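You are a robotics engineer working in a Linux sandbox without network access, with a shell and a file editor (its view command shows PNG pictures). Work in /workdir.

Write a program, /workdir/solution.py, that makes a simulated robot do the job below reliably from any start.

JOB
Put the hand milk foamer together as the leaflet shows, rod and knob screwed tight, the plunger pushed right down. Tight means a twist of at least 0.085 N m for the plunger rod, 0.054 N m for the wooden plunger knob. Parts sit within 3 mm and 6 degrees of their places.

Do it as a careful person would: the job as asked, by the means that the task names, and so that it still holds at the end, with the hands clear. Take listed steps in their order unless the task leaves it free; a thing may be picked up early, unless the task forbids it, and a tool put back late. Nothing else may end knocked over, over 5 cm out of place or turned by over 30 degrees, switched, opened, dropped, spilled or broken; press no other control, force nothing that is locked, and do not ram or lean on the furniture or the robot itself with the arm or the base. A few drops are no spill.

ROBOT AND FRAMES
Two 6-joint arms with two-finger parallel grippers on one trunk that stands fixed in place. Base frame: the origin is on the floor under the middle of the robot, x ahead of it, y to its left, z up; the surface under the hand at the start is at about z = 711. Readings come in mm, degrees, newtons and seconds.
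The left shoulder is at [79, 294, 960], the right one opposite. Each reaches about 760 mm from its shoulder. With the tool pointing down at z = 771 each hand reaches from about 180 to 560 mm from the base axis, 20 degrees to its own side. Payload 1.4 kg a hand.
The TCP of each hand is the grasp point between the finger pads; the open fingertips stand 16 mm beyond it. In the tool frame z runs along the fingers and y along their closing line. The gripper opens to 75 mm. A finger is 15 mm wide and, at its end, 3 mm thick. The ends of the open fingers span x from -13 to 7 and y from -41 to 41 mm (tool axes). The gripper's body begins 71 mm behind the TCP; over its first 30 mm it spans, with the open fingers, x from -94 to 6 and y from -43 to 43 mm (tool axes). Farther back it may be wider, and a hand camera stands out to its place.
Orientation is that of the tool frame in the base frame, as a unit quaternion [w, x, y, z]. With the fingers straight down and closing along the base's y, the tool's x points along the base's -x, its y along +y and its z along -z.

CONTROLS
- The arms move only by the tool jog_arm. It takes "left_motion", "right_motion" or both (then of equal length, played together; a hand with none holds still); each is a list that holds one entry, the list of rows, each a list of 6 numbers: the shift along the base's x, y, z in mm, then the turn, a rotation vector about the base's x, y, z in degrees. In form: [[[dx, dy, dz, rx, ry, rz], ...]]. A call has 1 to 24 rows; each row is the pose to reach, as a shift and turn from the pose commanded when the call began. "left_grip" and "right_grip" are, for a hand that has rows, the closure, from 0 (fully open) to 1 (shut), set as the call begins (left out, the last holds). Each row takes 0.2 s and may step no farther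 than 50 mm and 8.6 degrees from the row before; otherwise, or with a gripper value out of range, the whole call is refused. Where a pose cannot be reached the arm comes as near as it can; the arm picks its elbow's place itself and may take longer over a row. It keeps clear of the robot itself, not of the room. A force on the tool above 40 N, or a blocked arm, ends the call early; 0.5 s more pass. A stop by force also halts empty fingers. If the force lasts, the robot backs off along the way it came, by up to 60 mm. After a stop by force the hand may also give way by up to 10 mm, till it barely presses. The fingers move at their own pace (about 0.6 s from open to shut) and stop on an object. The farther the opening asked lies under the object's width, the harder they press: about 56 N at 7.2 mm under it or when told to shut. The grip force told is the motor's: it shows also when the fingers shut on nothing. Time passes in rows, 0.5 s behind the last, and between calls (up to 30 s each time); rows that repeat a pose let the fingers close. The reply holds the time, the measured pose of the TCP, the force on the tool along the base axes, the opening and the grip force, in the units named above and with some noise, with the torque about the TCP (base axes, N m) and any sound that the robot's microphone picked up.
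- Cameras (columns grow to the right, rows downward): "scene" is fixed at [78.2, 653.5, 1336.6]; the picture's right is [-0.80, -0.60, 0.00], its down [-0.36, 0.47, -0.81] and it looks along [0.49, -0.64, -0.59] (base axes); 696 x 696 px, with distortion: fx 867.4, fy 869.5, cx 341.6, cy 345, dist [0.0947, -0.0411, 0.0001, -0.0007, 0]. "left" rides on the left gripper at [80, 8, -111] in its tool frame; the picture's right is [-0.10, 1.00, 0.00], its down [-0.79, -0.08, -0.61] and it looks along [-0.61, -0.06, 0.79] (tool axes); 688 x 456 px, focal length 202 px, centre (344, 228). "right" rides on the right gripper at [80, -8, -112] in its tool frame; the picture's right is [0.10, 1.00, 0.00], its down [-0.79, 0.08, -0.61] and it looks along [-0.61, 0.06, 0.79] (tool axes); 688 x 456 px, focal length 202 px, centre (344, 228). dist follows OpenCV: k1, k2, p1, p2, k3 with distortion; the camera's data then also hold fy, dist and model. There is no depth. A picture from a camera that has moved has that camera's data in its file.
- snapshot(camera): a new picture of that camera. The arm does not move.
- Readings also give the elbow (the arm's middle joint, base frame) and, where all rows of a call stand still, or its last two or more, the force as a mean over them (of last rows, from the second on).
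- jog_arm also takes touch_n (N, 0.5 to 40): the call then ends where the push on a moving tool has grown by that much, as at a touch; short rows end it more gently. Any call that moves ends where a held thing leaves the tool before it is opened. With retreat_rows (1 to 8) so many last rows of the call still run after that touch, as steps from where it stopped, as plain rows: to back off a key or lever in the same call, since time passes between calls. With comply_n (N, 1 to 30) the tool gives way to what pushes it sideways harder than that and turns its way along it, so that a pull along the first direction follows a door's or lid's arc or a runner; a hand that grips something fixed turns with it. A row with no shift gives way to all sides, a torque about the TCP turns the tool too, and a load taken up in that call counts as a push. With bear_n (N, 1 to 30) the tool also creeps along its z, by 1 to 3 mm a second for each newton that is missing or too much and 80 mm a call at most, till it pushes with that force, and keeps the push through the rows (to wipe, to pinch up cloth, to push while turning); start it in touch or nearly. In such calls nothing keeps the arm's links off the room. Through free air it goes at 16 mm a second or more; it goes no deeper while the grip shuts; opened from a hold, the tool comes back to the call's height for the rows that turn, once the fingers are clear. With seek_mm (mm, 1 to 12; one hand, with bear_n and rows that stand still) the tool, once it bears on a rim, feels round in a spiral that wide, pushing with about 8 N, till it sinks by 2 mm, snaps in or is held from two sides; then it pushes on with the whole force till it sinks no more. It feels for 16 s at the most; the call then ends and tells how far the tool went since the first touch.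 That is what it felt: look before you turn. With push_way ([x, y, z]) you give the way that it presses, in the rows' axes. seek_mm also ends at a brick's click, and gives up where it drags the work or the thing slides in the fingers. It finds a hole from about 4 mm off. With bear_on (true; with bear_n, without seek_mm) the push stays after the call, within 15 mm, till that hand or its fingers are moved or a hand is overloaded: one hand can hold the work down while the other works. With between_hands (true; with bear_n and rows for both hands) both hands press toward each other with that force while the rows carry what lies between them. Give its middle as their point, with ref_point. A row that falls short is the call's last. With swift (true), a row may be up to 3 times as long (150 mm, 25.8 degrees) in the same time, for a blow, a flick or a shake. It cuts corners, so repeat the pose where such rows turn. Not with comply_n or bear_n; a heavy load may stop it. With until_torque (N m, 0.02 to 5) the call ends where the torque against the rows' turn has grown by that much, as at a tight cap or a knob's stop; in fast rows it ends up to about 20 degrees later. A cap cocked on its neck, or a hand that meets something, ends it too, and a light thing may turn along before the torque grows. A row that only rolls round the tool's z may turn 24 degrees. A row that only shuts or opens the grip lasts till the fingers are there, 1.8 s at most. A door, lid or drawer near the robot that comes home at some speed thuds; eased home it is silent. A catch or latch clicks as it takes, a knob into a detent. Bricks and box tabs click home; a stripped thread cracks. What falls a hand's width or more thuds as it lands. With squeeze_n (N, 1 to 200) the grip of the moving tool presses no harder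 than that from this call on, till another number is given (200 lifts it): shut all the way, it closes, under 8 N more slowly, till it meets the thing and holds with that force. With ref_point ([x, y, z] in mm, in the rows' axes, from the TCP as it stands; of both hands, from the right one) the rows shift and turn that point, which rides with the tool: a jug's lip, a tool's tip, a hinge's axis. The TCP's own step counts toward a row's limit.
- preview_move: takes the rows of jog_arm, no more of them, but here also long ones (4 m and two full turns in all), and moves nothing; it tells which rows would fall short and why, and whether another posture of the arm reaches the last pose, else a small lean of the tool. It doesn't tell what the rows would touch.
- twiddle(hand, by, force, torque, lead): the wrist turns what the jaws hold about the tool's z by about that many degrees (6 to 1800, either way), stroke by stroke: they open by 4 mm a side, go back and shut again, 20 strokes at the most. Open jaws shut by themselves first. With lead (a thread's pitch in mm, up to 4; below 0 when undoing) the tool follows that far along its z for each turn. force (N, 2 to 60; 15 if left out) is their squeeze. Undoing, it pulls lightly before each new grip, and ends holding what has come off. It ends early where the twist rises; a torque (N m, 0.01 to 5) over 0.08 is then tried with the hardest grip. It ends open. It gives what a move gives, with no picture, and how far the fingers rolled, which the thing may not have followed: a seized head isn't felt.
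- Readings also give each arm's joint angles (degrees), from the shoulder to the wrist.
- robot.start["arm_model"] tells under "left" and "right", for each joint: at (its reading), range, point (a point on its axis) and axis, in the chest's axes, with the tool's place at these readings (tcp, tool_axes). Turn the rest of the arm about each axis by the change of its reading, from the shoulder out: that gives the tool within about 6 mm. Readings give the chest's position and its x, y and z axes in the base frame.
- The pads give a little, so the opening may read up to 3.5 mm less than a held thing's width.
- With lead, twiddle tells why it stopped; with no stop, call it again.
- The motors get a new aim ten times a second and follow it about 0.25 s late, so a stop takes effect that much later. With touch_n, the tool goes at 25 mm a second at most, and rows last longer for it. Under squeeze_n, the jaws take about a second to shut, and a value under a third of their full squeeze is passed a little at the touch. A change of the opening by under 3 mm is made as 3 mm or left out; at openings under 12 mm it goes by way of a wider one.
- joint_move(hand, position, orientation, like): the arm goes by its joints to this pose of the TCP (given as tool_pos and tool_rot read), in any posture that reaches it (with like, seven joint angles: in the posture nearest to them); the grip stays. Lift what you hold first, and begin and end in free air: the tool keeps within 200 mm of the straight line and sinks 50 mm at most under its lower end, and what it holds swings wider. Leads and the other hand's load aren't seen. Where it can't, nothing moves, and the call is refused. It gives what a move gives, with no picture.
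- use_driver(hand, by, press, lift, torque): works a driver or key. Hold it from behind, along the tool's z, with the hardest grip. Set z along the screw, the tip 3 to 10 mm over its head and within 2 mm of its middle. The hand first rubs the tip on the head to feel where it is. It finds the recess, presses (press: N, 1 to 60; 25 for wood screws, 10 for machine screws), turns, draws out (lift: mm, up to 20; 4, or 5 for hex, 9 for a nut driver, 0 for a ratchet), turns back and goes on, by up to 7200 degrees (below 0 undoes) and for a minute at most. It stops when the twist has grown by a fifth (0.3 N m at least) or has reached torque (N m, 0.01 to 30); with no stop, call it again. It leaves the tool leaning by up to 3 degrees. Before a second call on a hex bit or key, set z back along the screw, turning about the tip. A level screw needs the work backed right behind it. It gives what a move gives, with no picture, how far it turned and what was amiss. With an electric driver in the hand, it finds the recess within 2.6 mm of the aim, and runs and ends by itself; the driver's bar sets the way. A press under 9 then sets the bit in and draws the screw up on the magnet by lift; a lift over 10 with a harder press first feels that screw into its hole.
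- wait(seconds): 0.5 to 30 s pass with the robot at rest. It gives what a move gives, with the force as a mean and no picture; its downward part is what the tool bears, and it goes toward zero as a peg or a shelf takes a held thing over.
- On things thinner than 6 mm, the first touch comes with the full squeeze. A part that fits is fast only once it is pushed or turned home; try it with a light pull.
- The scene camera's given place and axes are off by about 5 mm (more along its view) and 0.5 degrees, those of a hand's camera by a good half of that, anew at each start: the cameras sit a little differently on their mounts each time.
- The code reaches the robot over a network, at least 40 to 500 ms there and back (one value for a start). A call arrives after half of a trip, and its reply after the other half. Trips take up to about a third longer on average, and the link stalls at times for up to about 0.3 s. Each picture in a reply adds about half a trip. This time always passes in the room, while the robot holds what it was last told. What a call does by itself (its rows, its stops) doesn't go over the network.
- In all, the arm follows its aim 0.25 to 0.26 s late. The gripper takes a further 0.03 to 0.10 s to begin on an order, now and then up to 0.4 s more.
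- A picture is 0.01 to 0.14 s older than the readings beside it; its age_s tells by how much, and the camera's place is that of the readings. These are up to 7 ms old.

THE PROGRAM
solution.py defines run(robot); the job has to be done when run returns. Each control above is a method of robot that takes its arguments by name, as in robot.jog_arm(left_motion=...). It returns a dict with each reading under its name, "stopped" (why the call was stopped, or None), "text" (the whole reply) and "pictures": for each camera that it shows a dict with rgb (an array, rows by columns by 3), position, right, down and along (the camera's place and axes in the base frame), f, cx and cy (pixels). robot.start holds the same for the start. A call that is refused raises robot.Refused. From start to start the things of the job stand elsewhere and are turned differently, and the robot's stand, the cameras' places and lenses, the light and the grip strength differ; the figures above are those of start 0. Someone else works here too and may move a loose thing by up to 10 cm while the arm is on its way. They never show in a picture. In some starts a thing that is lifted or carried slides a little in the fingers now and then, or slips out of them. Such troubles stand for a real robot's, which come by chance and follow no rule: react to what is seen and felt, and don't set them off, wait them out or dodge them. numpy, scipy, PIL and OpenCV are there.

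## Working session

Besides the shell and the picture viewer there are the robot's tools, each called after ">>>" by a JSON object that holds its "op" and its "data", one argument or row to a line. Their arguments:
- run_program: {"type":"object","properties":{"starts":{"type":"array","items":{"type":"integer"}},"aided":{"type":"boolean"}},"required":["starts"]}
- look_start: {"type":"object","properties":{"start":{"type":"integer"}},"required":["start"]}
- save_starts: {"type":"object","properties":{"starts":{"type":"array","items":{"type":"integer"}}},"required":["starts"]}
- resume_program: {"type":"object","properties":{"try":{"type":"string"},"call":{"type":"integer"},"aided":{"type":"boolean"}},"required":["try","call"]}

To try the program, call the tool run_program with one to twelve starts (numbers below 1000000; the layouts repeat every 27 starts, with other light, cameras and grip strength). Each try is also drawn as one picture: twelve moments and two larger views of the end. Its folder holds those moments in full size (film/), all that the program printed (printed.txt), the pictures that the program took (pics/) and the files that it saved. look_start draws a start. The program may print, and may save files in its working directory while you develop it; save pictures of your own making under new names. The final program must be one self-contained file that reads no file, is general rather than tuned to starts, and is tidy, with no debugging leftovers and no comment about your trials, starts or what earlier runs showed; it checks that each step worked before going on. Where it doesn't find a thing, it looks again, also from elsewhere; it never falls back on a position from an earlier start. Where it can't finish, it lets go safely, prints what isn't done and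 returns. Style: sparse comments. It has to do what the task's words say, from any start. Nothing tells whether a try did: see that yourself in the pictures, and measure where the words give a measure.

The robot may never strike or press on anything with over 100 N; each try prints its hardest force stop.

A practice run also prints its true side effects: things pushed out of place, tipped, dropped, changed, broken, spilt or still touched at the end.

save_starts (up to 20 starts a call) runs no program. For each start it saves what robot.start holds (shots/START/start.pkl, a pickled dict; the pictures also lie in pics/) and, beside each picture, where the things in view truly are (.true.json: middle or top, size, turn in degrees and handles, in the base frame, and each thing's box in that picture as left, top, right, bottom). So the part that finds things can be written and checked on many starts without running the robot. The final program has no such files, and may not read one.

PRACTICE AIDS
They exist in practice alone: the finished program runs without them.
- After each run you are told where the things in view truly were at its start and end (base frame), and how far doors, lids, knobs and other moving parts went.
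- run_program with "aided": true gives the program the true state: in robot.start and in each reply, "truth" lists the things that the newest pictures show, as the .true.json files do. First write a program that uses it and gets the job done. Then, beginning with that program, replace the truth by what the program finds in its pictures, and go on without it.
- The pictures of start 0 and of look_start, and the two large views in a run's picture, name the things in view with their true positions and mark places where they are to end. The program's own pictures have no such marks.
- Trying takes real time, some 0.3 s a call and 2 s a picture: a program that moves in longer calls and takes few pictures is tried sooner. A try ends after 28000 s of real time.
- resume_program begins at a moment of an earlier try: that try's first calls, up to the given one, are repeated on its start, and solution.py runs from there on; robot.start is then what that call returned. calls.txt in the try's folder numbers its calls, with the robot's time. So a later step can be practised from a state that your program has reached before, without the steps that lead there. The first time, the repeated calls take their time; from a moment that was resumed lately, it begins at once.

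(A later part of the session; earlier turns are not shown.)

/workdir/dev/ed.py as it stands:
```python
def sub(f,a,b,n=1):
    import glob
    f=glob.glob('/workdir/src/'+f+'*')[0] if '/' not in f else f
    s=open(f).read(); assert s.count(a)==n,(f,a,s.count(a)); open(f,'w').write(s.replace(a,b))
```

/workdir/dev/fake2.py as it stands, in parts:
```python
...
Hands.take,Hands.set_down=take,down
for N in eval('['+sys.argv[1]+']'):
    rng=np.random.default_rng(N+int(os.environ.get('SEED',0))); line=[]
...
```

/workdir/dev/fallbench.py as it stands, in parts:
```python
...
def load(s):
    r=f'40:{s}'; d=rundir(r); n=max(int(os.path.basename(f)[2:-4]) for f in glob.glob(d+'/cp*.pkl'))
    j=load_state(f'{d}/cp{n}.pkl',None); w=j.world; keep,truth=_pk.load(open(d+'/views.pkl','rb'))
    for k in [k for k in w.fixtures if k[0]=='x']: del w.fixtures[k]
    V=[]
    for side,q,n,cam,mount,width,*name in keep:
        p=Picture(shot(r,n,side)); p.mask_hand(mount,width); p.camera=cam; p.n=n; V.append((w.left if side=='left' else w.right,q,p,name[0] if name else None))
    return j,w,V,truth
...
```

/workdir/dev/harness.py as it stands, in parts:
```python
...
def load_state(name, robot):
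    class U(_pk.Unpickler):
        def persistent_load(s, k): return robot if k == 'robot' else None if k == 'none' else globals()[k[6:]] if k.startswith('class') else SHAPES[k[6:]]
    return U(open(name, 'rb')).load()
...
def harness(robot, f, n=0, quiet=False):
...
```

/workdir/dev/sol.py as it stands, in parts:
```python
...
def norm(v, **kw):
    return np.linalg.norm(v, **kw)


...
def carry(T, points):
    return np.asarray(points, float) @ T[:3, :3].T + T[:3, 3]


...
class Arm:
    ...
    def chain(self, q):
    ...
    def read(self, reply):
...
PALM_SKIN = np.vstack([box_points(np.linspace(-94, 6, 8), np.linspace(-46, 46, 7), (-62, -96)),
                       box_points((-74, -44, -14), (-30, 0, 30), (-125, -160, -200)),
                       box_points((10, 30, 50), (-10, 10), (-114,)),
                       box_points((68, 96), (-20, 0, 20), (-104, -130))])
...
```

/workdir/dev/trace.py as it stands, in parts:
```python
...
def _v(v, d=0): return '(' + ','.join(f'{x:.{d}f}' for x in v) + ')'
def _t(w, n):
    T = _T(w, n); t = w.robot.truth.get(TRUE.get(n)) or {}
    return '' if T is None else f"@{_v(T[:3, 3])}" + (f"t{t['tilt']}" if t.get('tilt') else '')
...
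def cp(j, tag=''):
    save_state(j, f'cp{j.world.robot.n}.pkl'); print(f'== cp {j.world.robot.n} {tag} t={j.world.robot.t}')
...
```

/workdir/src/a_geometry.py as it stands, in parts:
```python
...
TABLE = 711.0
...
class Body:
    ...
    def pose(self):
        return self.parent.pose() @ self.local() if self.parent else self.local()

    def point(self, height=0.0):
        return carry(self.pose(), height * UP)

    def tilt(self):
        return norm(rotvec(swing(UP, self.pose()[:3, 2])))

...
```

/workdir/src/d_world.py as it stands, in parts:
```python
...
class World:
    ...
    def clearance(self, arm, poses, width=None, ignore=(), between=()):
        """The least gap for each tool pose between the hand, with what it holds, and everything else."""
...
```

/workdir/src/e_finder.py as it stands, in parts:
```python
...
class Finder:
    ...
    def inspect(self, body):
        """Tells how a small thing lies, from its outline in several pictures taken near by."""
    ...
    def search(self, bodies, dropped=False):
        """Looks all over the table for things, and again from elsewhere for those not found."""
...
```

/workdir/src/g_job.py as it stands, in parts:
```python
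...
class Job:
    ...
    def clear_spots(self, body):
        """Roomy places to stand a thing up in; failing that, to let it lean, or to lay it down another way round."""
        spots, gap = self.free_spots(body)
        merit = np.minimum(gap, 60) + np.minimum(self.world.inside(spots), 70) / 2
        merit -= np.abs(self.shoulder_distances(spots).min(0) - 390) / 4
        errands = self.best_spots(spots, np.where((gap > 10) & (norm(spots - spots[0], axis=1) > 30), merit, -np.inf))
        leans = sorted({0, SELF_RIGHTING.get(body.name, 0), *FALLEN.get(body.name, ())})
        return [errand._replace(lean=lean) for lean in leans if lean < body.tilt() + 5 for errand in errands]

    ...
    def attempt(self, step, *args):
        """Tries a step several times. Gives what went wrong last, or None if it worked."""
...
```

```bash
cd /workdir; cat > /tmp/dbg.py <<'EOF'
import sys; sys.argv=['x','14']
import os; os.environ['NAMES']='holder'
s=open('/workdir/dev/fake2.py').read().replace("for N in eval","""_plan=World.plan
def plan(s,arm,T,floor=TABLE,width=None):
    t=time.time(); r=_plan(s,arm,T,floor,width); print('plan',arm.side,arm.pose()[:3,3].round(),arm.q.round(),T[:3,3].round(),floor,bool(r),'%.1fs'%(time.time()-t),s.clearance(arm,[arm.pose(),T],width),flush=True); return r
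World.plan=plan
for N in eval""")
exec(s)
EOF
timeout 40 python3 /tmp/dbg.py | tail -n 22
```

```text
plan right [ 294. -156.  993.] [27.  9. 92. 79. 90. 27.] [ 290. -380.  960.] 930.0 True 0.0s [343.85 309.02]
plan left [327. 521. 952.] [-35.  24.  82.  74.  91. -35.] [400. 230. 960.] 930.0 True 0.0s [302.56 302.66]
plan left [400. 230. 960.] [ 11.   4. 106.  45.  88.  -3.] [380. 170. 960.] 930.0 True 0.0s [302.64 309.02]
plan left [380. 170. 960.] [ 23.  17.  89.  65.  86. -22.] [380. 300. 960.] 930.0 True 0.0s [309.02 291.07]
plan left [380. 300. 960.] [  3.  -5. 116.  41. 101.  20.] [290. 380. 960.] 930.0 True 0.0s [291.07 309.02]
plan right [ 290. -380.  960.] [-18.  -5. 113.  63.  87. -18.] [ 400. -230.  960.] 930.0 True 0.0s [309.01 302.66]
plan right [ 400. -230.  960.] [ 11.   4. 106.  45.  88.  -3.] [ 380. -170.  960.] 930.0 True 0.0s [302.65 309.02]
plan right [ 380. -170.  960.] [ 23.  17.  89.  65.  86. -22.] [ 380. -300.  960.] 930.0 True 0.0s [309.02 291.07]
plan right [ 380. -300.  960.] [  3.  -5. 116.  41. 101.  20.] [ 290. -380.  960.] 930.0 True 0.0s [291.07 309.02]
plan right [ 290. -380.  960.] [-18.  -5. 113.  63.  87. -18.] [ 596. -123.  802.] 711.0 True 3.2s [179.9    3.89]
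plan right [ 596. -123.  781.] [ 18.  58.  65.  34. 103.  74.] [ 488. -457.  807.] 851.6334514664551 False 4.0s [ 3.37 61.59]
plan right [ 596. -123.  781.] [ 18.  58.  65.  34. 103.  74.] [ 481. -463.  807.] 851.6334514664551 False 3.8s [ 3.37 61.57]
plan right [ 596. -123.  781.] [ 18.  58.  65.  34. 103.  74.] [ 495. -451.  807.] 851.6334514664551 False 4.1s [ 3.37 62.23]
plan right [ 596. -123.  781.] [ 18.  58.  65.  34. 103.  74.] [ 472. -466.  807.] 851.6334514664551 False 3.9s [ 3.37 62.26]
plan right [ 596. -123.  781.] [ 18.  58.  65.  34. 103.  74.] [ 500. -443.  807.] 851.6334514664551 False 4.7s [ 3.37 61.4 ]
plan right [ 596. -123.  781.] [ 18.  58.  65.  34. 103.  74.] [ 504. -434.  807.] 851.6334514664551 False 4.4s [ 3.37 62.05]
plan right [ 596. -123.  781.] [ 18.  58.  65.  34. 103.  74.] [ 529. -456.  807.] 851.6334514664551 False 4.3s [ 3.37 60.7 ]
plan right [ 596. -123.  781.] [ 18.  58.  65.  34. 103.  74.] [ 522. -462.  807.] 851.6334514664551 False 4.6s [ 3.37 59.82]
```

```bash
cd /workdir; cat > /tmp/e5.py <<'EOF'
exec(open('dev/ed.py').read())
sub('g_',"for lean in leans if lean < body.tilt() + 5 for errand in errands]","for lean in leans if lean < body.tilt() + 5 for errand in errands[:6]]")
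EOF
python3 /tmp/e5.py; awk 'length>120{print FILENAME": "FNR}' src/*.py; cat dev/build.py; for s in 0 2 12 21; do ls runs/040_start$s | tr '\n' ' '; tail -n 2 runs/040_start$s/trace.txt; echo; done; cat dev/xb.py
```

```text
"""build.py [exp file | final]: solution.py = src/*.py (+ dev harness + experiment)"""
import glob,sys,ast
src=''.join(open(f).read() for f in sorted(glob.glob('/workdir/src/*.py')))
open('/workdir/dev/sol.py','w').write(src)
if len(sys.argv)>1:
    out=src.rstrip()+'\n' if sys.argv[1]=='final' else src+''.join(open(f).read() for f in ['/workdir/dev/harness.py','/workdir/dev/trace.py']+sys.argv[1:])
    ast.parse(out); open('/workdir/solution.py','w').write(out)
calls.txt cp110.pkl cp128.pkl cp130.pkl cp165.pkl cp37.pkl cp59.pkl cp78.pkl film film.png log.pkl pics printed.txt solution.py trace.txt views.pkl == cp 165 end t=371.2
rod [525.0, -370.0, 716.0] 92 | beaker [556.0, 305.0, 741.0] 90 | holder [504.0, 213.0, 758.0] 38 | knob [518.0, -188.0, 723.0] 0 | spacer [537.0, -108.0, 716.0] 0 | 
calls.txt cp114.pkl cp116.pkl cp154.pkl cp33.pkl cp53.pkl cp70.pkl cp92.pkl film film.png log.pkl pics printed.txt solution.py trace.txt views.pkl == cp 154 end t=374.6
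rod [500.0, -365.0, 716.0] 92 | beaker [554.0, 215.0, 741.0] 90 | holder [511.0, 103.0, 758.0] 0 | knob [464.0, -1.0, 724.0] 60 | spacer [528.0, -147.0, 720.0] 90 | 
calls.txt cp105.pkl cp107.pkl cp145.pkl cp37.pkl cp57.pkl cp80.pkl cp84.pkl film film.png log.pkl pics printed.txt solution.py trace.txt views.pkl == cp 145 end t=355.6
rod [440.0, -285.0, 716.0] 92 | beaker [516.0, 211.0, 741.0] 90 | holder [317.0, -371.0, 950.0] 37 | knob [489.0, -164.0, 725.0] 90 | spacer [494.0, 83.0, 716.0] 0 | 
calls.txt cp100.pkl cp130.pkl cp132.pkl cp167.pkl cp33.pkl cp58.pkl cp77.pkl film film.png log.pkl pics printed.txt solution.py trace.txt views.pkl == cp 167 end t=457.4
rod [427.0, -387.0, 716.0] 92 | beaker [479.0, 82.0, 741.0] 90 | holder [489.0, -109.0, 758.0] 38 | knob [537.0, -402.0, 725.0] 90 | spacer [486.0, -234.0, 716.0] 0 | 
LAST = 2
def exp(robot, j=None, first=0):
    j = j or Job(robot)
    for i, (label, step, *args) in list(enumerate(j.steps()))[first:LAST]:
        j.step = i; cp(j, f'{i} {label}')
        trouble = j.attempt(step, *args)
        if trouble: break
    cp(j, 'end')
    print(f'FAILED {label}: {trouble}' if trouble else 'ALL DONE')
def run(robot): harness(robot, exp, quiet=True)
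```

```bash
cd /workdir; cat > dev/xr.py <<'EOF'
DIR, N = '040_start2', 154
NAMES = ['beaker', 'holder', 'rod', 'knob', 'spacer']
def exp(robot):
    j = load_state(f'/workdir/runs/{DIR}/cp{N}.pkl', robot); w = j.world
    for k in [k for k in w.fixtures if k[0] == 'x']: del w.fixtures[k]
    lost = [w[n] for n in NAMES if not w[n].known]
    j.finder.search(lost, dropped=True)
    for b in lost:
        if b.name in ('spacer', 'knob'): j.finder.inspect(b)
    for b in lost:
        cp(j, b.name); print('RESULT', b.name, j.attempt(j.find, b), _v(b.point()), _t(w, b.name))
    cp(j, 'end')
def run(robot): harness(robot, exp, N, quiet=True)
EOF
python3 dev/build.py dev/xr.py; tail -n 3 runs/040_start2/calls.txt
```

```text
152 373.2 s jog_arm
153 374.6 s jog_arm
154 374.8 s snapshot
```

>>> {"op": "resume_program", "data": {
  "try": "040_start2",
  "call": 154,
  "aided": true
}}

```text
start 2: the program ran to its end; ended at 860 s after 193 calls; force stops 0; side effects: none; picture: runs/043_start2/film.png
truly, at the start (base frame, mm): copper beaker holder middle [538.0, 85.0, 758.0], turned 172.0 degrees; foamer beaker middle [560.0, 194.0, 768.0], turned -95.0 degrees; plunger foot plate middle [433.0, 84.0, 729.0], turned -92.0 degrees; black mesh disc middle [475.0, -85.0, 735.0], turned -91.0 degrees; blue spacer middle [409.0, -133.0, 716.0], turned -97.0 degrees; red mesh disc middle [473.0, -177.0, 735.0], turned -91.0 degrees; copper foamer lid middle [443.0, 183.0, 724.0], turned -123.0 degrees; plunger rod middle [600.0, -99.0, 783.0], turned -113.0 degrees; wooden plunger knob middle [491.0, -269.0, 723.0], turned -62.0 degrees; disc rest middle [474.0, -131.0, 726.0], turned -91.0 degrees; pebble middle [574.0, -219.0, 798.0], turned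 -61.0 degrees; pebble middle [588.0, -200.0, 797.0], turned -4.0 degrees; pebble middle [574.0, -242.0, 798.0], turned 42.0 degrees; bamboo plant middle [630.0, -237.0, 1018.0], turned -80.0 degrees; pebble middle [610.0, -193.0, 798.0], turned -12.0 degrees; pebble middle [588.0, -260.0, 797.0], turned -70.0 degrees
truly, at the end (base frame, mm): copper beaker holder middle [511.0, 103.0, 758.0], turned 115.0 degrees; foamer beaker middle [554.0, 215.0, 741.0], turned -4.0 degrees; plunger foot plate middle [438.0, 88.0, 729.0], turned -92.0 degrees; blue spacer middle [528.0, -147.0, 720.0], turned 168.0 degrees; red mesh disc middle [471.0, -176.0, 735.0], turned -91.0 degrees; copper foamer lid middle [443.0, 183.0, 724.0], turned -123.0 degrees; plunger rod middle [454.0, -300.0, 716.0], turned 172.0 degrees; wooden plunger knob middle [433.0, -303.0, 725.0], turned 84.0 degrees; pebble middle [584.0, -240.0, 798.0], turned 40.0 degrees; pebble middle [597.0, -259.0, 797.0], turned -72.0 degrees; pebble middle [585.0, -217.0, 798.0], turned -63.0 degrees; pebble middle [619.0, -267.0, 797.0], turned -77.0 degrees; pebble middle [600.0, -199.0, 797.0], turned -6.0 degrees; disc rest middle [473.0, -131.0, 726.0], turned -92.0 degrees; bamboo plant middle [641.0, -238.0, 1018.0], turned -82.0 degrees; pebble middle [641.0, -261.0, 798.0], turned -50.0 degrees
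== cp 347 end t=860.0
real 627 sim 860.0 calls 347
```

```bash
cd /workdir; cat runs/043_start2/trace.txt | cut -c1-200
```

```text
[170] LOCATE beaker True 6 (544,159,741) t90 s40 m- @(554,215,706)t90
[170] LOCATE holder True 6 (517,87,711) t0 s41 m- @(518,87,711)
[170] LOCATE rod True 6 (443,-402,719) t92 s33 m- @(500,-365,704)t92
[170] LOCATE knob True 6 (470,-4,718) t60 s57 m- @(464,-1,705)t60
[170] LOCATE spacer True 6 (526,-142,720) t90 s38 m- @(528,-147,707)t90
  [176] left hand out of reach, approached as far as the arm can: row 18 (row 18: the arm would meet the robot's body; short by 9.0 mm and 2.0 degrees)
[188] INSPECT knob (468,-10,718) (-0.56,0.66,0.50) @(464,-1,705)t60
[198] JUMP spacer (-3,3,0) 0° s40 now (524,-138,720) t90 @(528,-147,707)t90
[206] INSPECT spacer (527,-141,720) (-0.17,-0.98,0.00) @(528,-147,707)t90
== cp 206 beaker t=574.3
[212] JUMP beaker (5,1,0) 0° s33 now (547,160,741) t92 @(554,215,706)t90
  [213] left hand out of reach, approached as far as the arm can: row 2 (row 2: joint 4 at its end (1 is at the shoulder); short by 16.0 mm and 2.0 degrees)
  [215] left hand out of reach, approached as far as the arm can: row 1 (row 1: joint 4 at its end (1 is at the shoulder); short by 37.0 mm and 3.0 degrees)
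  [218] left hand out of reach, approached as far as the arm can: row 2 (row 2: joint 4 at its end (1 is at the shoulder); short by 29.0 mm and 3.0 degrees)
  [220] left hand out of reach, approached as far as the arm can: row 2 (row 2: joint 4 at its end (1 is at the shoulder); short by 25.0 mm and 5.0 degrees)
  [222] left hand out of reach, approached as far as the arm can: row 14 (row 14: joint 4 at its end (1 is at the shoulder); short by 12.0 mm and 6.0 degrees)
  [224] left hand out of reach, approached as far as the arm can: row 19 (row 19: joint 4 at its end (1 is at the shoulder); short by 11.0 mm and 9.0 degrees)
  [225] left hand out of reach, approached as far as the arm can: row 1 (row 1: joint 4 at its end (1 is at the shoulder); short by 6.0 mm and 6.0 degrees)
  [228] left hand out of reach, approached as far as the arm can: row 16 (row 16: joint 6 at its end (1 is at the shoulder); short by 13.0 mm and 6.0 degrees)
Setback: the fingers missed the beaker
  [230] left hand out of reach, approached as far as the arm can: row 1 (row 1: joint 6 at its end (1 is at the shoulder); short by 16.0 mm and 8.0 degrees)
  [242] left hand out of reach, approached as far as the arm can: row 7 (row 7: joint 4 at its end (1 is at the shoulder); short by 7.0 mm and 2.0 degrees)
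  [244] left hand out of reach, approached as far as the arm can: row 10 (row 10: joint 6 at its end (1 is at the shoulder); short by 9.0 mm and 3.0 degrees)
  [245] left hand out of reach, approached as far as the arm can: row 5 (row 5: joint 4 at its end (1 is at the shoulder); short by 7.0 mm and 6.0 degrees)
  [248] left hand out of reach, approached as far as the arm can: row 3 (row 3: joint 6 at its end (1 is at the shoulder); short by 4.0 mm and 2.0 degrees)
  [249] left hand out of reach, approached as far as the arm can: row 1 (row 1: joint 6 at its end (1 is at the shoulder); short by 18.0 mm and 8.0 degrees)
  [250] left hand out of reach, approached as far as the arm can: row 2 (row 2: joint 4, 6 at its end (1 is at the shoulder); short by 7.0 mm and 9.0 degrees)
Setback: the fingers missed the beaker
  [253] left hand out of reach, approached as far as the arm can: row 7 (row 7: joint 6 at its end (1 is at the shoulder); short by 9.0 mm and 3.0 degrees)
  [254] left hand out of reach, approached as far as the arm can: row 7 (row 7: joint 4 at its end (1 is at the shoulder); short by 9.0 mm and 2.0 degrees)
  [255] left hand out of reach, approached as far as the arm can: row 1 (row 1: joint 4 at its end (1 is at the shoulder); short by 14.0 mm and 3.0 degrees)
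Setback: the left arm cannot reach
  [257] left hand out of reach, approached as far as the arm can: row 3 (row 3: joint 6 at its end (1 is at the shoulder); short by 12.0 mm and 2.0 degrees)
  [258] left hand out of reach, approached as far as the arm can: row 7 (row 7: joint 4 at its end (1 is at the shoulder); short by 9.0 mm and 2.0 degrees)
  [259] left hand out of reach, approached as far as the arm can: row 1 (row 1: joint 4 at its end (1 is at the shoulder); short by 7.0 mm and 1.0 degrees)
Setback: the left arm cannot reach
  [261] left hand out of reach, approached as far as the arm can: row 4 (row 4: joint 6 at its end (1 is at the shoulder); short by 34.0 mm and 7.0 degrees)
  [262] left hand out of reach, approached as far as the arm can: row 9 (row 9: joint 4 at its end (1 is at the shoulder); short by 18.0 mm and 4.0 degrees)
  [263] left hand out of reach, approached as far as the arm can: row 2 (row 2: joint 4 at its end (1 is at the shoulder); short by 7.0 mm and 1.0 degrees)
Setback: the left arm cannot reach
  [265] left hand out of reach, approached as far as the arm can: row 4 (row 4: joint 6 at its end (1 is at the shoulder); short by 20.0 mm and 4.0 degrees)
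  [266] left hand out of reach, approached as far as the arm can: row 13 (row 13: joint 4 at its end (1 is at the shoulder); short by 8.0 mm and 2.0 degrees)
Setback: the left arm cannot reach
RESULT beaker the left arm cannot reach (548,159,742) @(554,215,706)t90
== cp 269 holder t=692.8
RESULT holder None (516,88,711) @(518,87,711)
== cp 269 rod t=692.8
  [270] left hand out of reach, approached as far as the arm can: row 1 (row 1: joint 4 at its end (1 is at the shoulder); short by 38.0 mm and 8.0 degrees)
[283] took rod rod r108 w 4.6 tilt91 m58 s49 @(498,-367,724)t93
  [284] left hand out of reach, approached as far as the arm can: row 1 (row 1: joint 4 at its end (1 is at the shoulder); short by 32.0 mm and 8.0 degrees)
[287] brought (461,-235,739) tilt92 m68 s47 @(452,-299,725)t94
[294] down rod (465,-234,719) (463,-236,711) @(454,-301,704)t92
  [297] left hand out of reach, approached as far as the arm can: row 1 (row 1: joint 4 at its end (1 is at the shoulder); short by 31.0 mm and 7.0 degrees)
  [300] left hand out of reach, approached as far as the arm can: row 1 (row 1: joint 4 at its end (1 is at the shoulder); short by 40.0 mm and 5.0 degrees)
  [303] left hand out of reach, approached as far as the arm can: row 3 (row 3: joint 4 at its end (1 is at the shoulder); short by 31.0 mm and 5.0 degrees)
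  [306] left hand out of reach, approached as far as the arm can: row 1 (row 1: joint 4 at its end (1 is at the shoulder); short by 28.0 mm and 7.0 degrees)
[313] LOCATE rod True 6 (435,-72,719) t93 s43 m87 @(454,-301,704)t92
Setback: no hand can get at the rod
Setback: no hand can get at the rod
Setback: no hand can get at the rod
Setback: no hand can get at the rod
RESULT rod no hand can get at the rod (442,-74,719) @(454,-301,704)t92
== cp 313 knob t=772.4
  [314] left hand out of reach, approached as far as the arm can: row 1 (row 1: joint 4 at its end (1 is at the shoulder); short by 23.0 mm and 7.0 degrees)
[330] took knob kno r-30 w 25.8 tilt60 m100 s38 @(463,-3,730)t60
  [331] left hand out of reach, approached as far as the arm can: row 1 (row 1: joint 4 at its end (1 is at the shoulder); short by 24.0 mm and 7.0 degrees)
[334] brought (453,-301,733) tilt0 m100 s44 @(455,-301,732)t1
[347] JUMP knob (-16,-2,0) 0° s16 now (437,-299,711) t0 @(433,-303,710)t90
[347] down knob (452,-300,711) (440,-300,711) @(433,-303,710)t90
RESULT knob None (440,-300,711) @(433,-303,710)t90
== cp 347 spacer t=860.0
Setback: no hand can get at the spacer
Setback: no hand can get at the spacer
Setback: no hand can get at the spacer
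Setback: no hand can get at the spacer
RESULT spacer no hand can get at the spacer (527,-141,720) @(528,-147,707)t90
== cp 347 end t=860.0
```

View /workdir/runs/043_start2/film.png

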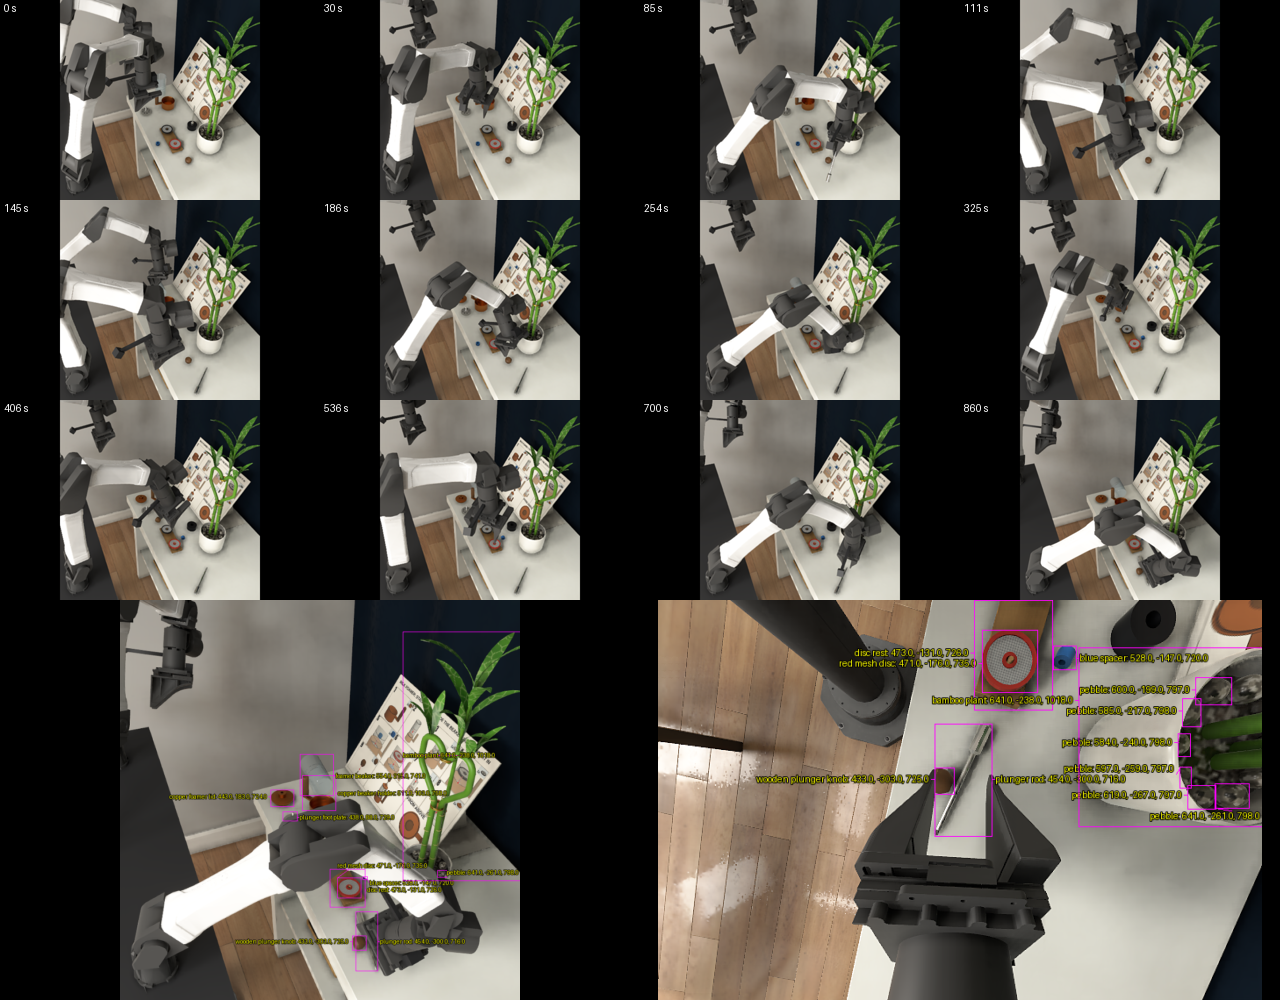

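```bash
cd /workdir; python3 - <<'EOF'
import pickle,numpy as np
np.set_printoptions(precision=0,suppress=True,linewidth=200)
log,L=pickle.load(open('runs/043_start2/log.pkl','rb'))
for n,name,kw,r in log:
    if name=='jog_arm' and 'left_motion' in kw and (170<n<232 or 260<n<272): print(n,len(kw['left_motion'][0]),np.array(r['left_joint angles']),np.array(r['left_tool_pos']),np.array(r['left_wrist_force']))
import json
s=pickle.load(open('shots/2/start.pkl','rb')); print([(j['range']) for j in s['arm_model']['left']['joints']] if 'joints' in s['arm_model']['left'] else s['arm_model']['left'])
EOF
```

```text
176 24 [ 27.  -8.   0. 160. -13.  86.  -4.] [298. 168. 820.] [0. 1. 1.]
177 13 [ 31.  27.   0. 128. -16.  88.  -1.] [417.  82. 787.] [-0.  1. -0.]
179 24 [-24.  -4.   0. 111.  61.  88. -26.] [296. 421. 964.] [-1. -1. -0.]
180 9 [-34.  -3.   0. 109.  68.  88. -31.] [254. 455. 972.] [ 0. -0. -1.]
186 24 [ 12.  34.   0.  90.  54.  53. -86.] [448. 151. 862.] [0. 0. 1.]
187 11 [ 20.  43.   0.  94.  40.  47. -91.] [430.  82. 790.] [1. 1. 0.]
189 24 [-16.   4.   0. 101.  70.  76. -55.] [336. 378. 973.] [ 2. -0. -0.]
190 15 [-34.  -3.   0. 108.  68.  89. -31.] [257. 458. 975.] [0. 0. 1.]
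196 24 [ 10.  34.   0.  86.  32.  86. -19.] [537. 220. 876.] [-2.  0. -0.]
197 17 [39. 49.  0. 86.  4. 83. -8.] [484. -62. 792.] [-1.  1.  0.]
199 24 [  1.  10.   0.  96.  53.  86. -19.] [425. 300. 972.] [2. 1. 1.]
200 15 [-34.  -2.   0. 108.  68.  89. -31.] [258. 457. 972.] [0. 0. 0.]
204 12 [-35.  -2.   0. 108.  68.  89. -31.] [256. 458. 973.] [-0. -0. -0.]
209 24 [-22.  64.   0.  61.  66.  51.  55.] [511. 338. 810.] [-1. -0.  1.]
210 6 [-22.  64.   0.  61.  66.  51.  55.] [511. 339. 811.] [-0.  0.  0.]
213 16 [-30.  72.   0.  43.  87.  52.  45.] [485. 395. 827.] [-3. -2.  1.]
215 24 [-30.  72.   0.  43.  87.  52.  44.] [484. 397. 827.] [-2. -1. -1.]
216 12 [-25.  70.   0.  57.  71.  52.  51.] [492. 360. 788.] [-0. -0. -0.]
218 11 [-31.  73.   0.  46.  87.  53.  43.] [471. 400. 814.] [-2. -2.  0.]
220 15 [-34.  71.   0.  46.  88.  61.  37.] [445. 436. 813.] [ 2.  2. -2.]
222 20 [-38.  64.   0.  46.  88.  76.  32.] [417. 498. 838.] [-2. -2. -0.]
224 24 [-39.  59.   0.  45.  87. 104.  27.] [369. 575. 867.] [-3. -2. -0.]
225 5 [-39.  59.   0.  45.  87. 104.  27.] [369. 574. 867.] [-1. -0. -0.]
226 1 [-39.  59.   0.  45.  88. 104.  27.] [369. 574. 866.] [-1. -0.  0.]
227 1 [-39.  59.   0.  45.  88. 104.  27.] [369. 574. 866.] [-2. -1. -1.]
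228 24 [ -88.   27.    0.   90.   49.   23. -116.] [215. 740. 968.] [ 0. -8.  4.]
229 3 [ -88.   28.    0.   89.   50.   23. -116.] [215. 741. 967.] [ 2. -9.  3.]
230 24 [ -88.   28.    0.   89.   50.   23. -116.] [215. 741. 967.] [ 1. -9.  4.]
231 24 [-21.  44.   0.  76.  69.  70.   8.] [428. 371. 863.] [-1. -1. -0.]
261 24 [ -70.   11.    0.  100.   74.  117. -117.] [ 65. 639. 982.] [ 1.  1. -1.]
262 24 [-51.  22.   0.  92.  87.  98. -71.] [177. 549. 948.] [-1. -1. -1.]
263 2 [-51.  22.   0.  92.  88.  98. -71.] [177. 549. 948.] [-2. -1. -0.]
265 24 [ -71.   12.    0.   95.   81.  106. -117.] [ 82. 628. 984.] [ 1.  1. -0.]
266 24 [-45.  26.   0.  91.  88.  80. -54.] [239. 486. 930.] [-1. -1. -1.]
267 1 [-45.  26.   0.  91.  88.  80. -54.] [239. 486. 930.] [-1.  0. -1.]
270 24 [-45.  26.   0.  91.  88.  80. -54.] [239. 486. 930.] [-0. -1. -1.]
271 1 [-45.  26.   0.  91.  88.  80. -54.] [239. 487. 930.] [-2. -2. -1.]
{'at': [21.15, 20.68, 0.0, 86.71, 72.33, 89.86, 21.08], 'range': [[-148.0, 173.0], [-88.0, 118.0], [0.0, 0.0], [2.0, 175.0], [-88.0, 88.0], [2.0, 178.0], [-118.0, 118.0]], 'point': [[60.0, 300.0, -40.9], [78.6, 292.8, 0.0], [78.6, 292.8, 0.0], [165.6, 259.1, 247.0], [400.4, 168.3, 231.0], [437.6, 153.9, 157.2], [400.9, 168.0, 121.7]], 'axis': [[0.0, 0.0, -1.0], [0.3608, 0.9326, 0.0], [0.0, 0.0, 0.0], [0.3608, 0.9326, 0.0], [0.3608, 0.9326, 0.0], [0.9326, -0.3608, 0.0049], [-0.0037, 0.0041, 1.0]], 'slides': [False, False, False, False, False, False, False], 'tcp': [357.3, 167.6, -9.4], 'tool_axes': [[-1.0, 0.0013, -0.0037], [0.0013, 1.0, -0.0041], [0.0037, -0.0041, -1.0]]}
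```

```bash
cd /workdir; grep -a -l "out of reach, appr" runs/0[234]*/trace.txt runs/0[234]*/printed.txt | head -20; grep -a -h "out of reach, appr" runs/0[23]*/trace.txt runs/04[012]*/trace.txt | cut -c1-220 | head -20; python3 - <<'EOF'
import pickle,numpy as np
np.set_printoptions(precision=1,suppress=True,linewidth=200)
log,L=pickle.load(open('runs/043_start2/log.pkl','rb'))
last=None
for n,name,kw,r in log:
    if name=='jog_arm' and 'left_motion' in kw:
        p=np.array(r['left_tool_pos']); rows=np.array(kw['left_motion'][0])
        if n in (176,177,179,213,215,216,218):
            print(n,'moved',p-last,'last row',rows[-1,:3],'t',r['time'],'stopped',r['stopped'])
            if n==176: print(rows[15:,:]); print(r['text']); print([k for k in r])
            if n in(213,215): print(rows[:3]); print(r['text'][:300])
        last=p
EOF
```

```text
runs/032_start1/trace.txt
runs/043_start2/trace.txt
  [1071] right hand out of reach, approached as far as the arm can: row 1 (row 1: the arm would meet the robot's body; short by 3.0 mm and 1.0 degrees)
176 moved [   2.8 -210.8 -135.7] last row [  39.2 -290.5 -155.4] t 470.1 stopped None
[[   6.7 -199.3 -134.2   -4.9  -26.   -28.5]
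 [   1.3 -209.  -140.4   -6.   -27.3  -30. ]
 [  -5.  -218.2 -145.9   -7.1  -28.7  -31.4]
 [  -9.2 -228.5 -152.7   -8.3  -29.9  -32.9]
 [ -14.7 -238.3 -158.7   -9.6  -31.2  -34.3]
 [ -21.2 -247.3 -163.8  -10.9  -32.4  -35.7]
 [   1.  -263.3 -159.   -11.   -32.7  -35.7]
 [  20.2 -277.  -156.9  -11.1  -32.7  -35.7]
 [  39.2 -290.5 -155.4  -11.1  -32.8  -35.7]]
time: 470.1
left_tool_pos: [297.9, 168.0, 819.6]
left_tool_rot: [0.329, 0.263, 0.901, -0.099]
left_wrist_force: [0.5, 1.1, 1.3]
left_torque: [0.01, 0.01, 0.01]
left_gripper_width: 74.9
left_grip_force: 0.1
left_joint angles: [27.4, -7.6, 0.0, 160.2, -12.6, 86.4, -3.8]
left_elbow: [47.0, 306.9, 1222.2]
left hand out of reach, approached as far as the arm can: row 18 (row 18: the arm would meet the robot's body; short by 9.0 mm and 2.0 degrees)
right_tool_pos: [292.9, -382.0, 961.4]
right_tool_rot: [0.102, -0.016, 0.995, 0.002]
right_wrist_force: [0.9, -1.0, -0.2]
right_torque: [0.02, 0.02, 0.0]
right_gripper_width: 74.9
right_grip_force: 0.1
right_joint angles: [-18.7, -6.5, 0.0, 114.0, 61.5, 85.9, -20.1]
right_elbow: [51.0, -297.0, 1222.0]
left joints allow a turn about the tool's z of: [120.0, 0.0]
chest position: [-0.1, -0.0, 960.0]
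chest axes: [[1.0, 0.0, 0.0], [0.0, 1.0, 0.0], [0.0, 0.0, 1.0]]
['stopped', 'text', 'time', 'left_tool_pos', 'left_tool_rot', 'left_wrist_force', 'left_torque', 'left_gripper_width', 'left_grip_force', 'left_joint angles', 'left_elbow', 'left hand out of reach, approached as far as the arm can', 'right_tool_pos', 'right_tool_rot', 'right_wrist_force', 'right_torque', 'right_gripper_width', 'right_grip_force', 'right_joint angles', 'right_elbow', "left joints allow a turn about the tool's z of", 'chest position', 'chest axes', 'truth']
177 moved [118.7 -86.  -32.5] last row [121.1 -87.4 -29. ] t 473.3 stopped None
179 moved [-121.1  338.9  177.4] last row [-119.8  342.5  178.6] t 479.9 stopped None
213 moved [-26.   56.6  16.2] last row [  1.   -2.  -27.9] t 594.5 stopped None
[[-17.6  35.6   8.2  -2.2   2.9  -0.7]
 [-35.2  71.3  16.4  -4.5   5.9  -1.4]
 [-31.4  64.   12.7  -3.9   5.3  -1.3]]
time: 594.5
left_tool_pos: [485.3, 395.2, 827.0]
left_tool_rot: [-0.228, -0.61, 0.701, -0.291]
left_wrist_force: [-3.0, -2.2, 0.7]
left_torque: [0.02, -0.04, 0.03]
left_gripper_width: 74.9
left_grip_force: 0.1
left_joint angles: [-29.5, 72.5, 0.0, 43.4, 87.0, 52.1, 44.6]
left_elbow: [296.9, 434.0, 1
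215 moved [-0.9  2.1 -0.2] last row [-15.9  39.2  11.9] t 595.9 stopped None
[[-15.8  33.2  15.4  -2.1   2.5  -0.4]
 [-31.7  66.5  30.7  -4.2   4.9  -0.9]
 [-47.5  99.7  46.1  -6.2   7.4  -1.3]]
time: 595.9
left_tool_pos: [484.4, 397.3, 826.8]
left_tool_rot: [-0.227, -0.61, 0.701, -0.291]
left_wrist_force: [-1.5, -1.0, -1.0]
left_torque: [0.02, 0.01, 0.02]
left_gripper_width: 74.9
left_grip_force: 0.1
left_joint angles: [-29.7, 72.5, 0.0, 43.4, 87.1, 52.2, 44.2]
left_elbow: [296.0, 434.9, 1
216 moved [  8.  -37.7 -38.8] last row [ 16.4 -37.5 -27.7] t 599.0 stopped None
218 moved [-21.   40.6  25.9] last row [-17.6  18.6  15.3] t 600.5 stopped None
```

```bash
cd /workdir; python3 dev/build.py; cat > /tmp/body.py <<'EOF'
exec(open('/workdir/dev/sol.py').read())
import pickle,glob
np.set_printoptions(precision=0,suppress=True,linewidth=200)
class R: start=pickle.load(open('/workdir/shots/2/start.pkl','rb'))
w=World(R)
def info(side,r):
    a=w.left if side=='left' else w.right; q=np.delete(r[side+'_joint angles'],2); T,P,_=a.chain(q); X=carry(T,PALM_SKIN); d=norm((X-a.shoulder)[:,:2],axis=1)
    return d.min(),q,X[d.argmin()],X[X[:,0].argmin()],P[3],P[4]
for run,n,side in (('043_start2',176,'left'),('032_start1',1071,'right'),('032_start1',1070,'right')):
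    log=pickle.load(open(f'/workdir/runs/{run}/log.pkl','rb'))[0]
    for m,name,kw,r in log:
        if m==n: print(run,*info(side,r))
A=[]
for f in glob.glob('/workdir/runs/0[34]*/log.pkl'):
    try: log=pickle.load(open(f,'rb'))[0]
    except Exception: continue
    for m,name,kw,r in log:
        for side in('left','right'):
            if name=='jog_arm' and side+'_motion' in kw: A.append(info(side,r)+(f[14:26],m))
A.sort(key=lambda a:a[0])
for a in A[:14]: print(*a)
print(len(A))
EOF
python3 /tmp/body.py
```

```text
043_start2 114.23363912196585 [ 27.  -8. 160. -13.  86.  -4.] [155. 236. 857.] [155. 236. 857.] [ 194.  230. 1032.] [236. 209. 975.]
032_start1 102.5284802000296 [  7. -26. 171. -19.  87.   4.] [ 162. -295.  852.] [ 157. -256.  856.] [ 153. -289. 1032.] [ 213. -281.  989.]
032_start1 102.02952428397964 [  7. -26. 171. -19.  87.   4.] [ 162. -296.  852.] [ 157. -256.  856.] [ 153. -289. 1032.] [ 213. -281.  989.]
101.04501588730248 [  6. -26. 170. -17.  85.   3.] [ 159. -281.  856.] [ 156. -261.  858.] [ 156. -291. 1034.] [ 215. -285.  990.] 032_start1/l 1064
101.28897855836897 [  5. -27. 170. -17.  85.   3.] [ 159. -281.  857.] [ 157. -261.  859.] [ 155. -291. 1035.] [ 215. -286.  991.] 032_start1/l 1063
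101.30662035165587 [  5. -26. 170. -17.  84.   2.] [ 160. -282.  858.] [ 157. -262.  859.] [ 157. -291. 1035.] [ 216. -286.  991.] 032_start1/l 1062
101.53515630610687 [  5. -26. 168. -14.  84.   2.] [ 160. -283.  862.] [ 157. -263.  864.] [ 161. -291. 1040.] [ 219. -286.  994.] 032_start1/l 1055
101.76770382658214 [  6. -26. 171. -19.  86.   3.] [ 159. -278.  855.] [ 157. -258.  856.] [ 153. -289. 1032.] [ 213. -283.  989.] 032_start1/l 1068
102.02952428397964 [  7. -26. 171. -19.  87.   4.] [ 162. -296.  852.] [ 157. -256.  856.] [ 153. -289. 1032.] [ 213. -281.  989.] 032_start1/l 1070
102.13600018097264 [  6. -26. 171. -18.  86.   3.] [ 160. -279.  855.] [ 157. -259.  857.] [ 154. -290. 1033.] [ 213. -284.  989.] 032_start1/l 1067
102.14057379344052 [  5. -26. 169. -16.  84.   2.] [ 161. -283.  859.] [ 158. -263.  861.] [ 160. -291. 1037.] [ 218. -286.  992.] 032_start1/l 1060
102.17928927350788 [  5. -25. 169. -16.  84.   2.] [ 161. -283.  860.] [ 158. -263.  862.] [ 161. -291. 1038.] [ 219. -286.  992.] 032_start1/l 1059
102.40668759317491 [  5. -26. 168. -15.  83.   2.] [ 161. -283.  862.] [ 158. -264.  864.] [ 161. -291. 1039.] [ 219. -286.  994.] 032_start1/l 1057
102.47661272225216 [  7. -26. 171. -19.  87.   4.] [ 162. -295.  853.] [ 157. -256.  856.] [ 153. -288. 1032.] [ 213. -281.  989.] 032_start1/l 1073
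102.50216607466308 [  7. -26. 171. -19.  87.   4.] [ 160. -277.  854.] [ 157. -257.  856.] [ 153. -289. 1032.] [ 213. -282.  989.] 032_start1/l 1069
102.5284802000296 [  7. -26. 171. -19.  87.   4.] [ 162. -295.  852.] [ 157. -256.  856.] [ 153. -289. 1032.] [ 213. -281.  989.] 032_start1/l 1071
102.5284802000296 [  7. -26. 171. -19.  87.   4.] [ 162. -295.  852.] [ 157. -256.  856.] [ 153. -289. 1032.] [ 213. -281.  989.] 032_start1/l 1072
27346
```

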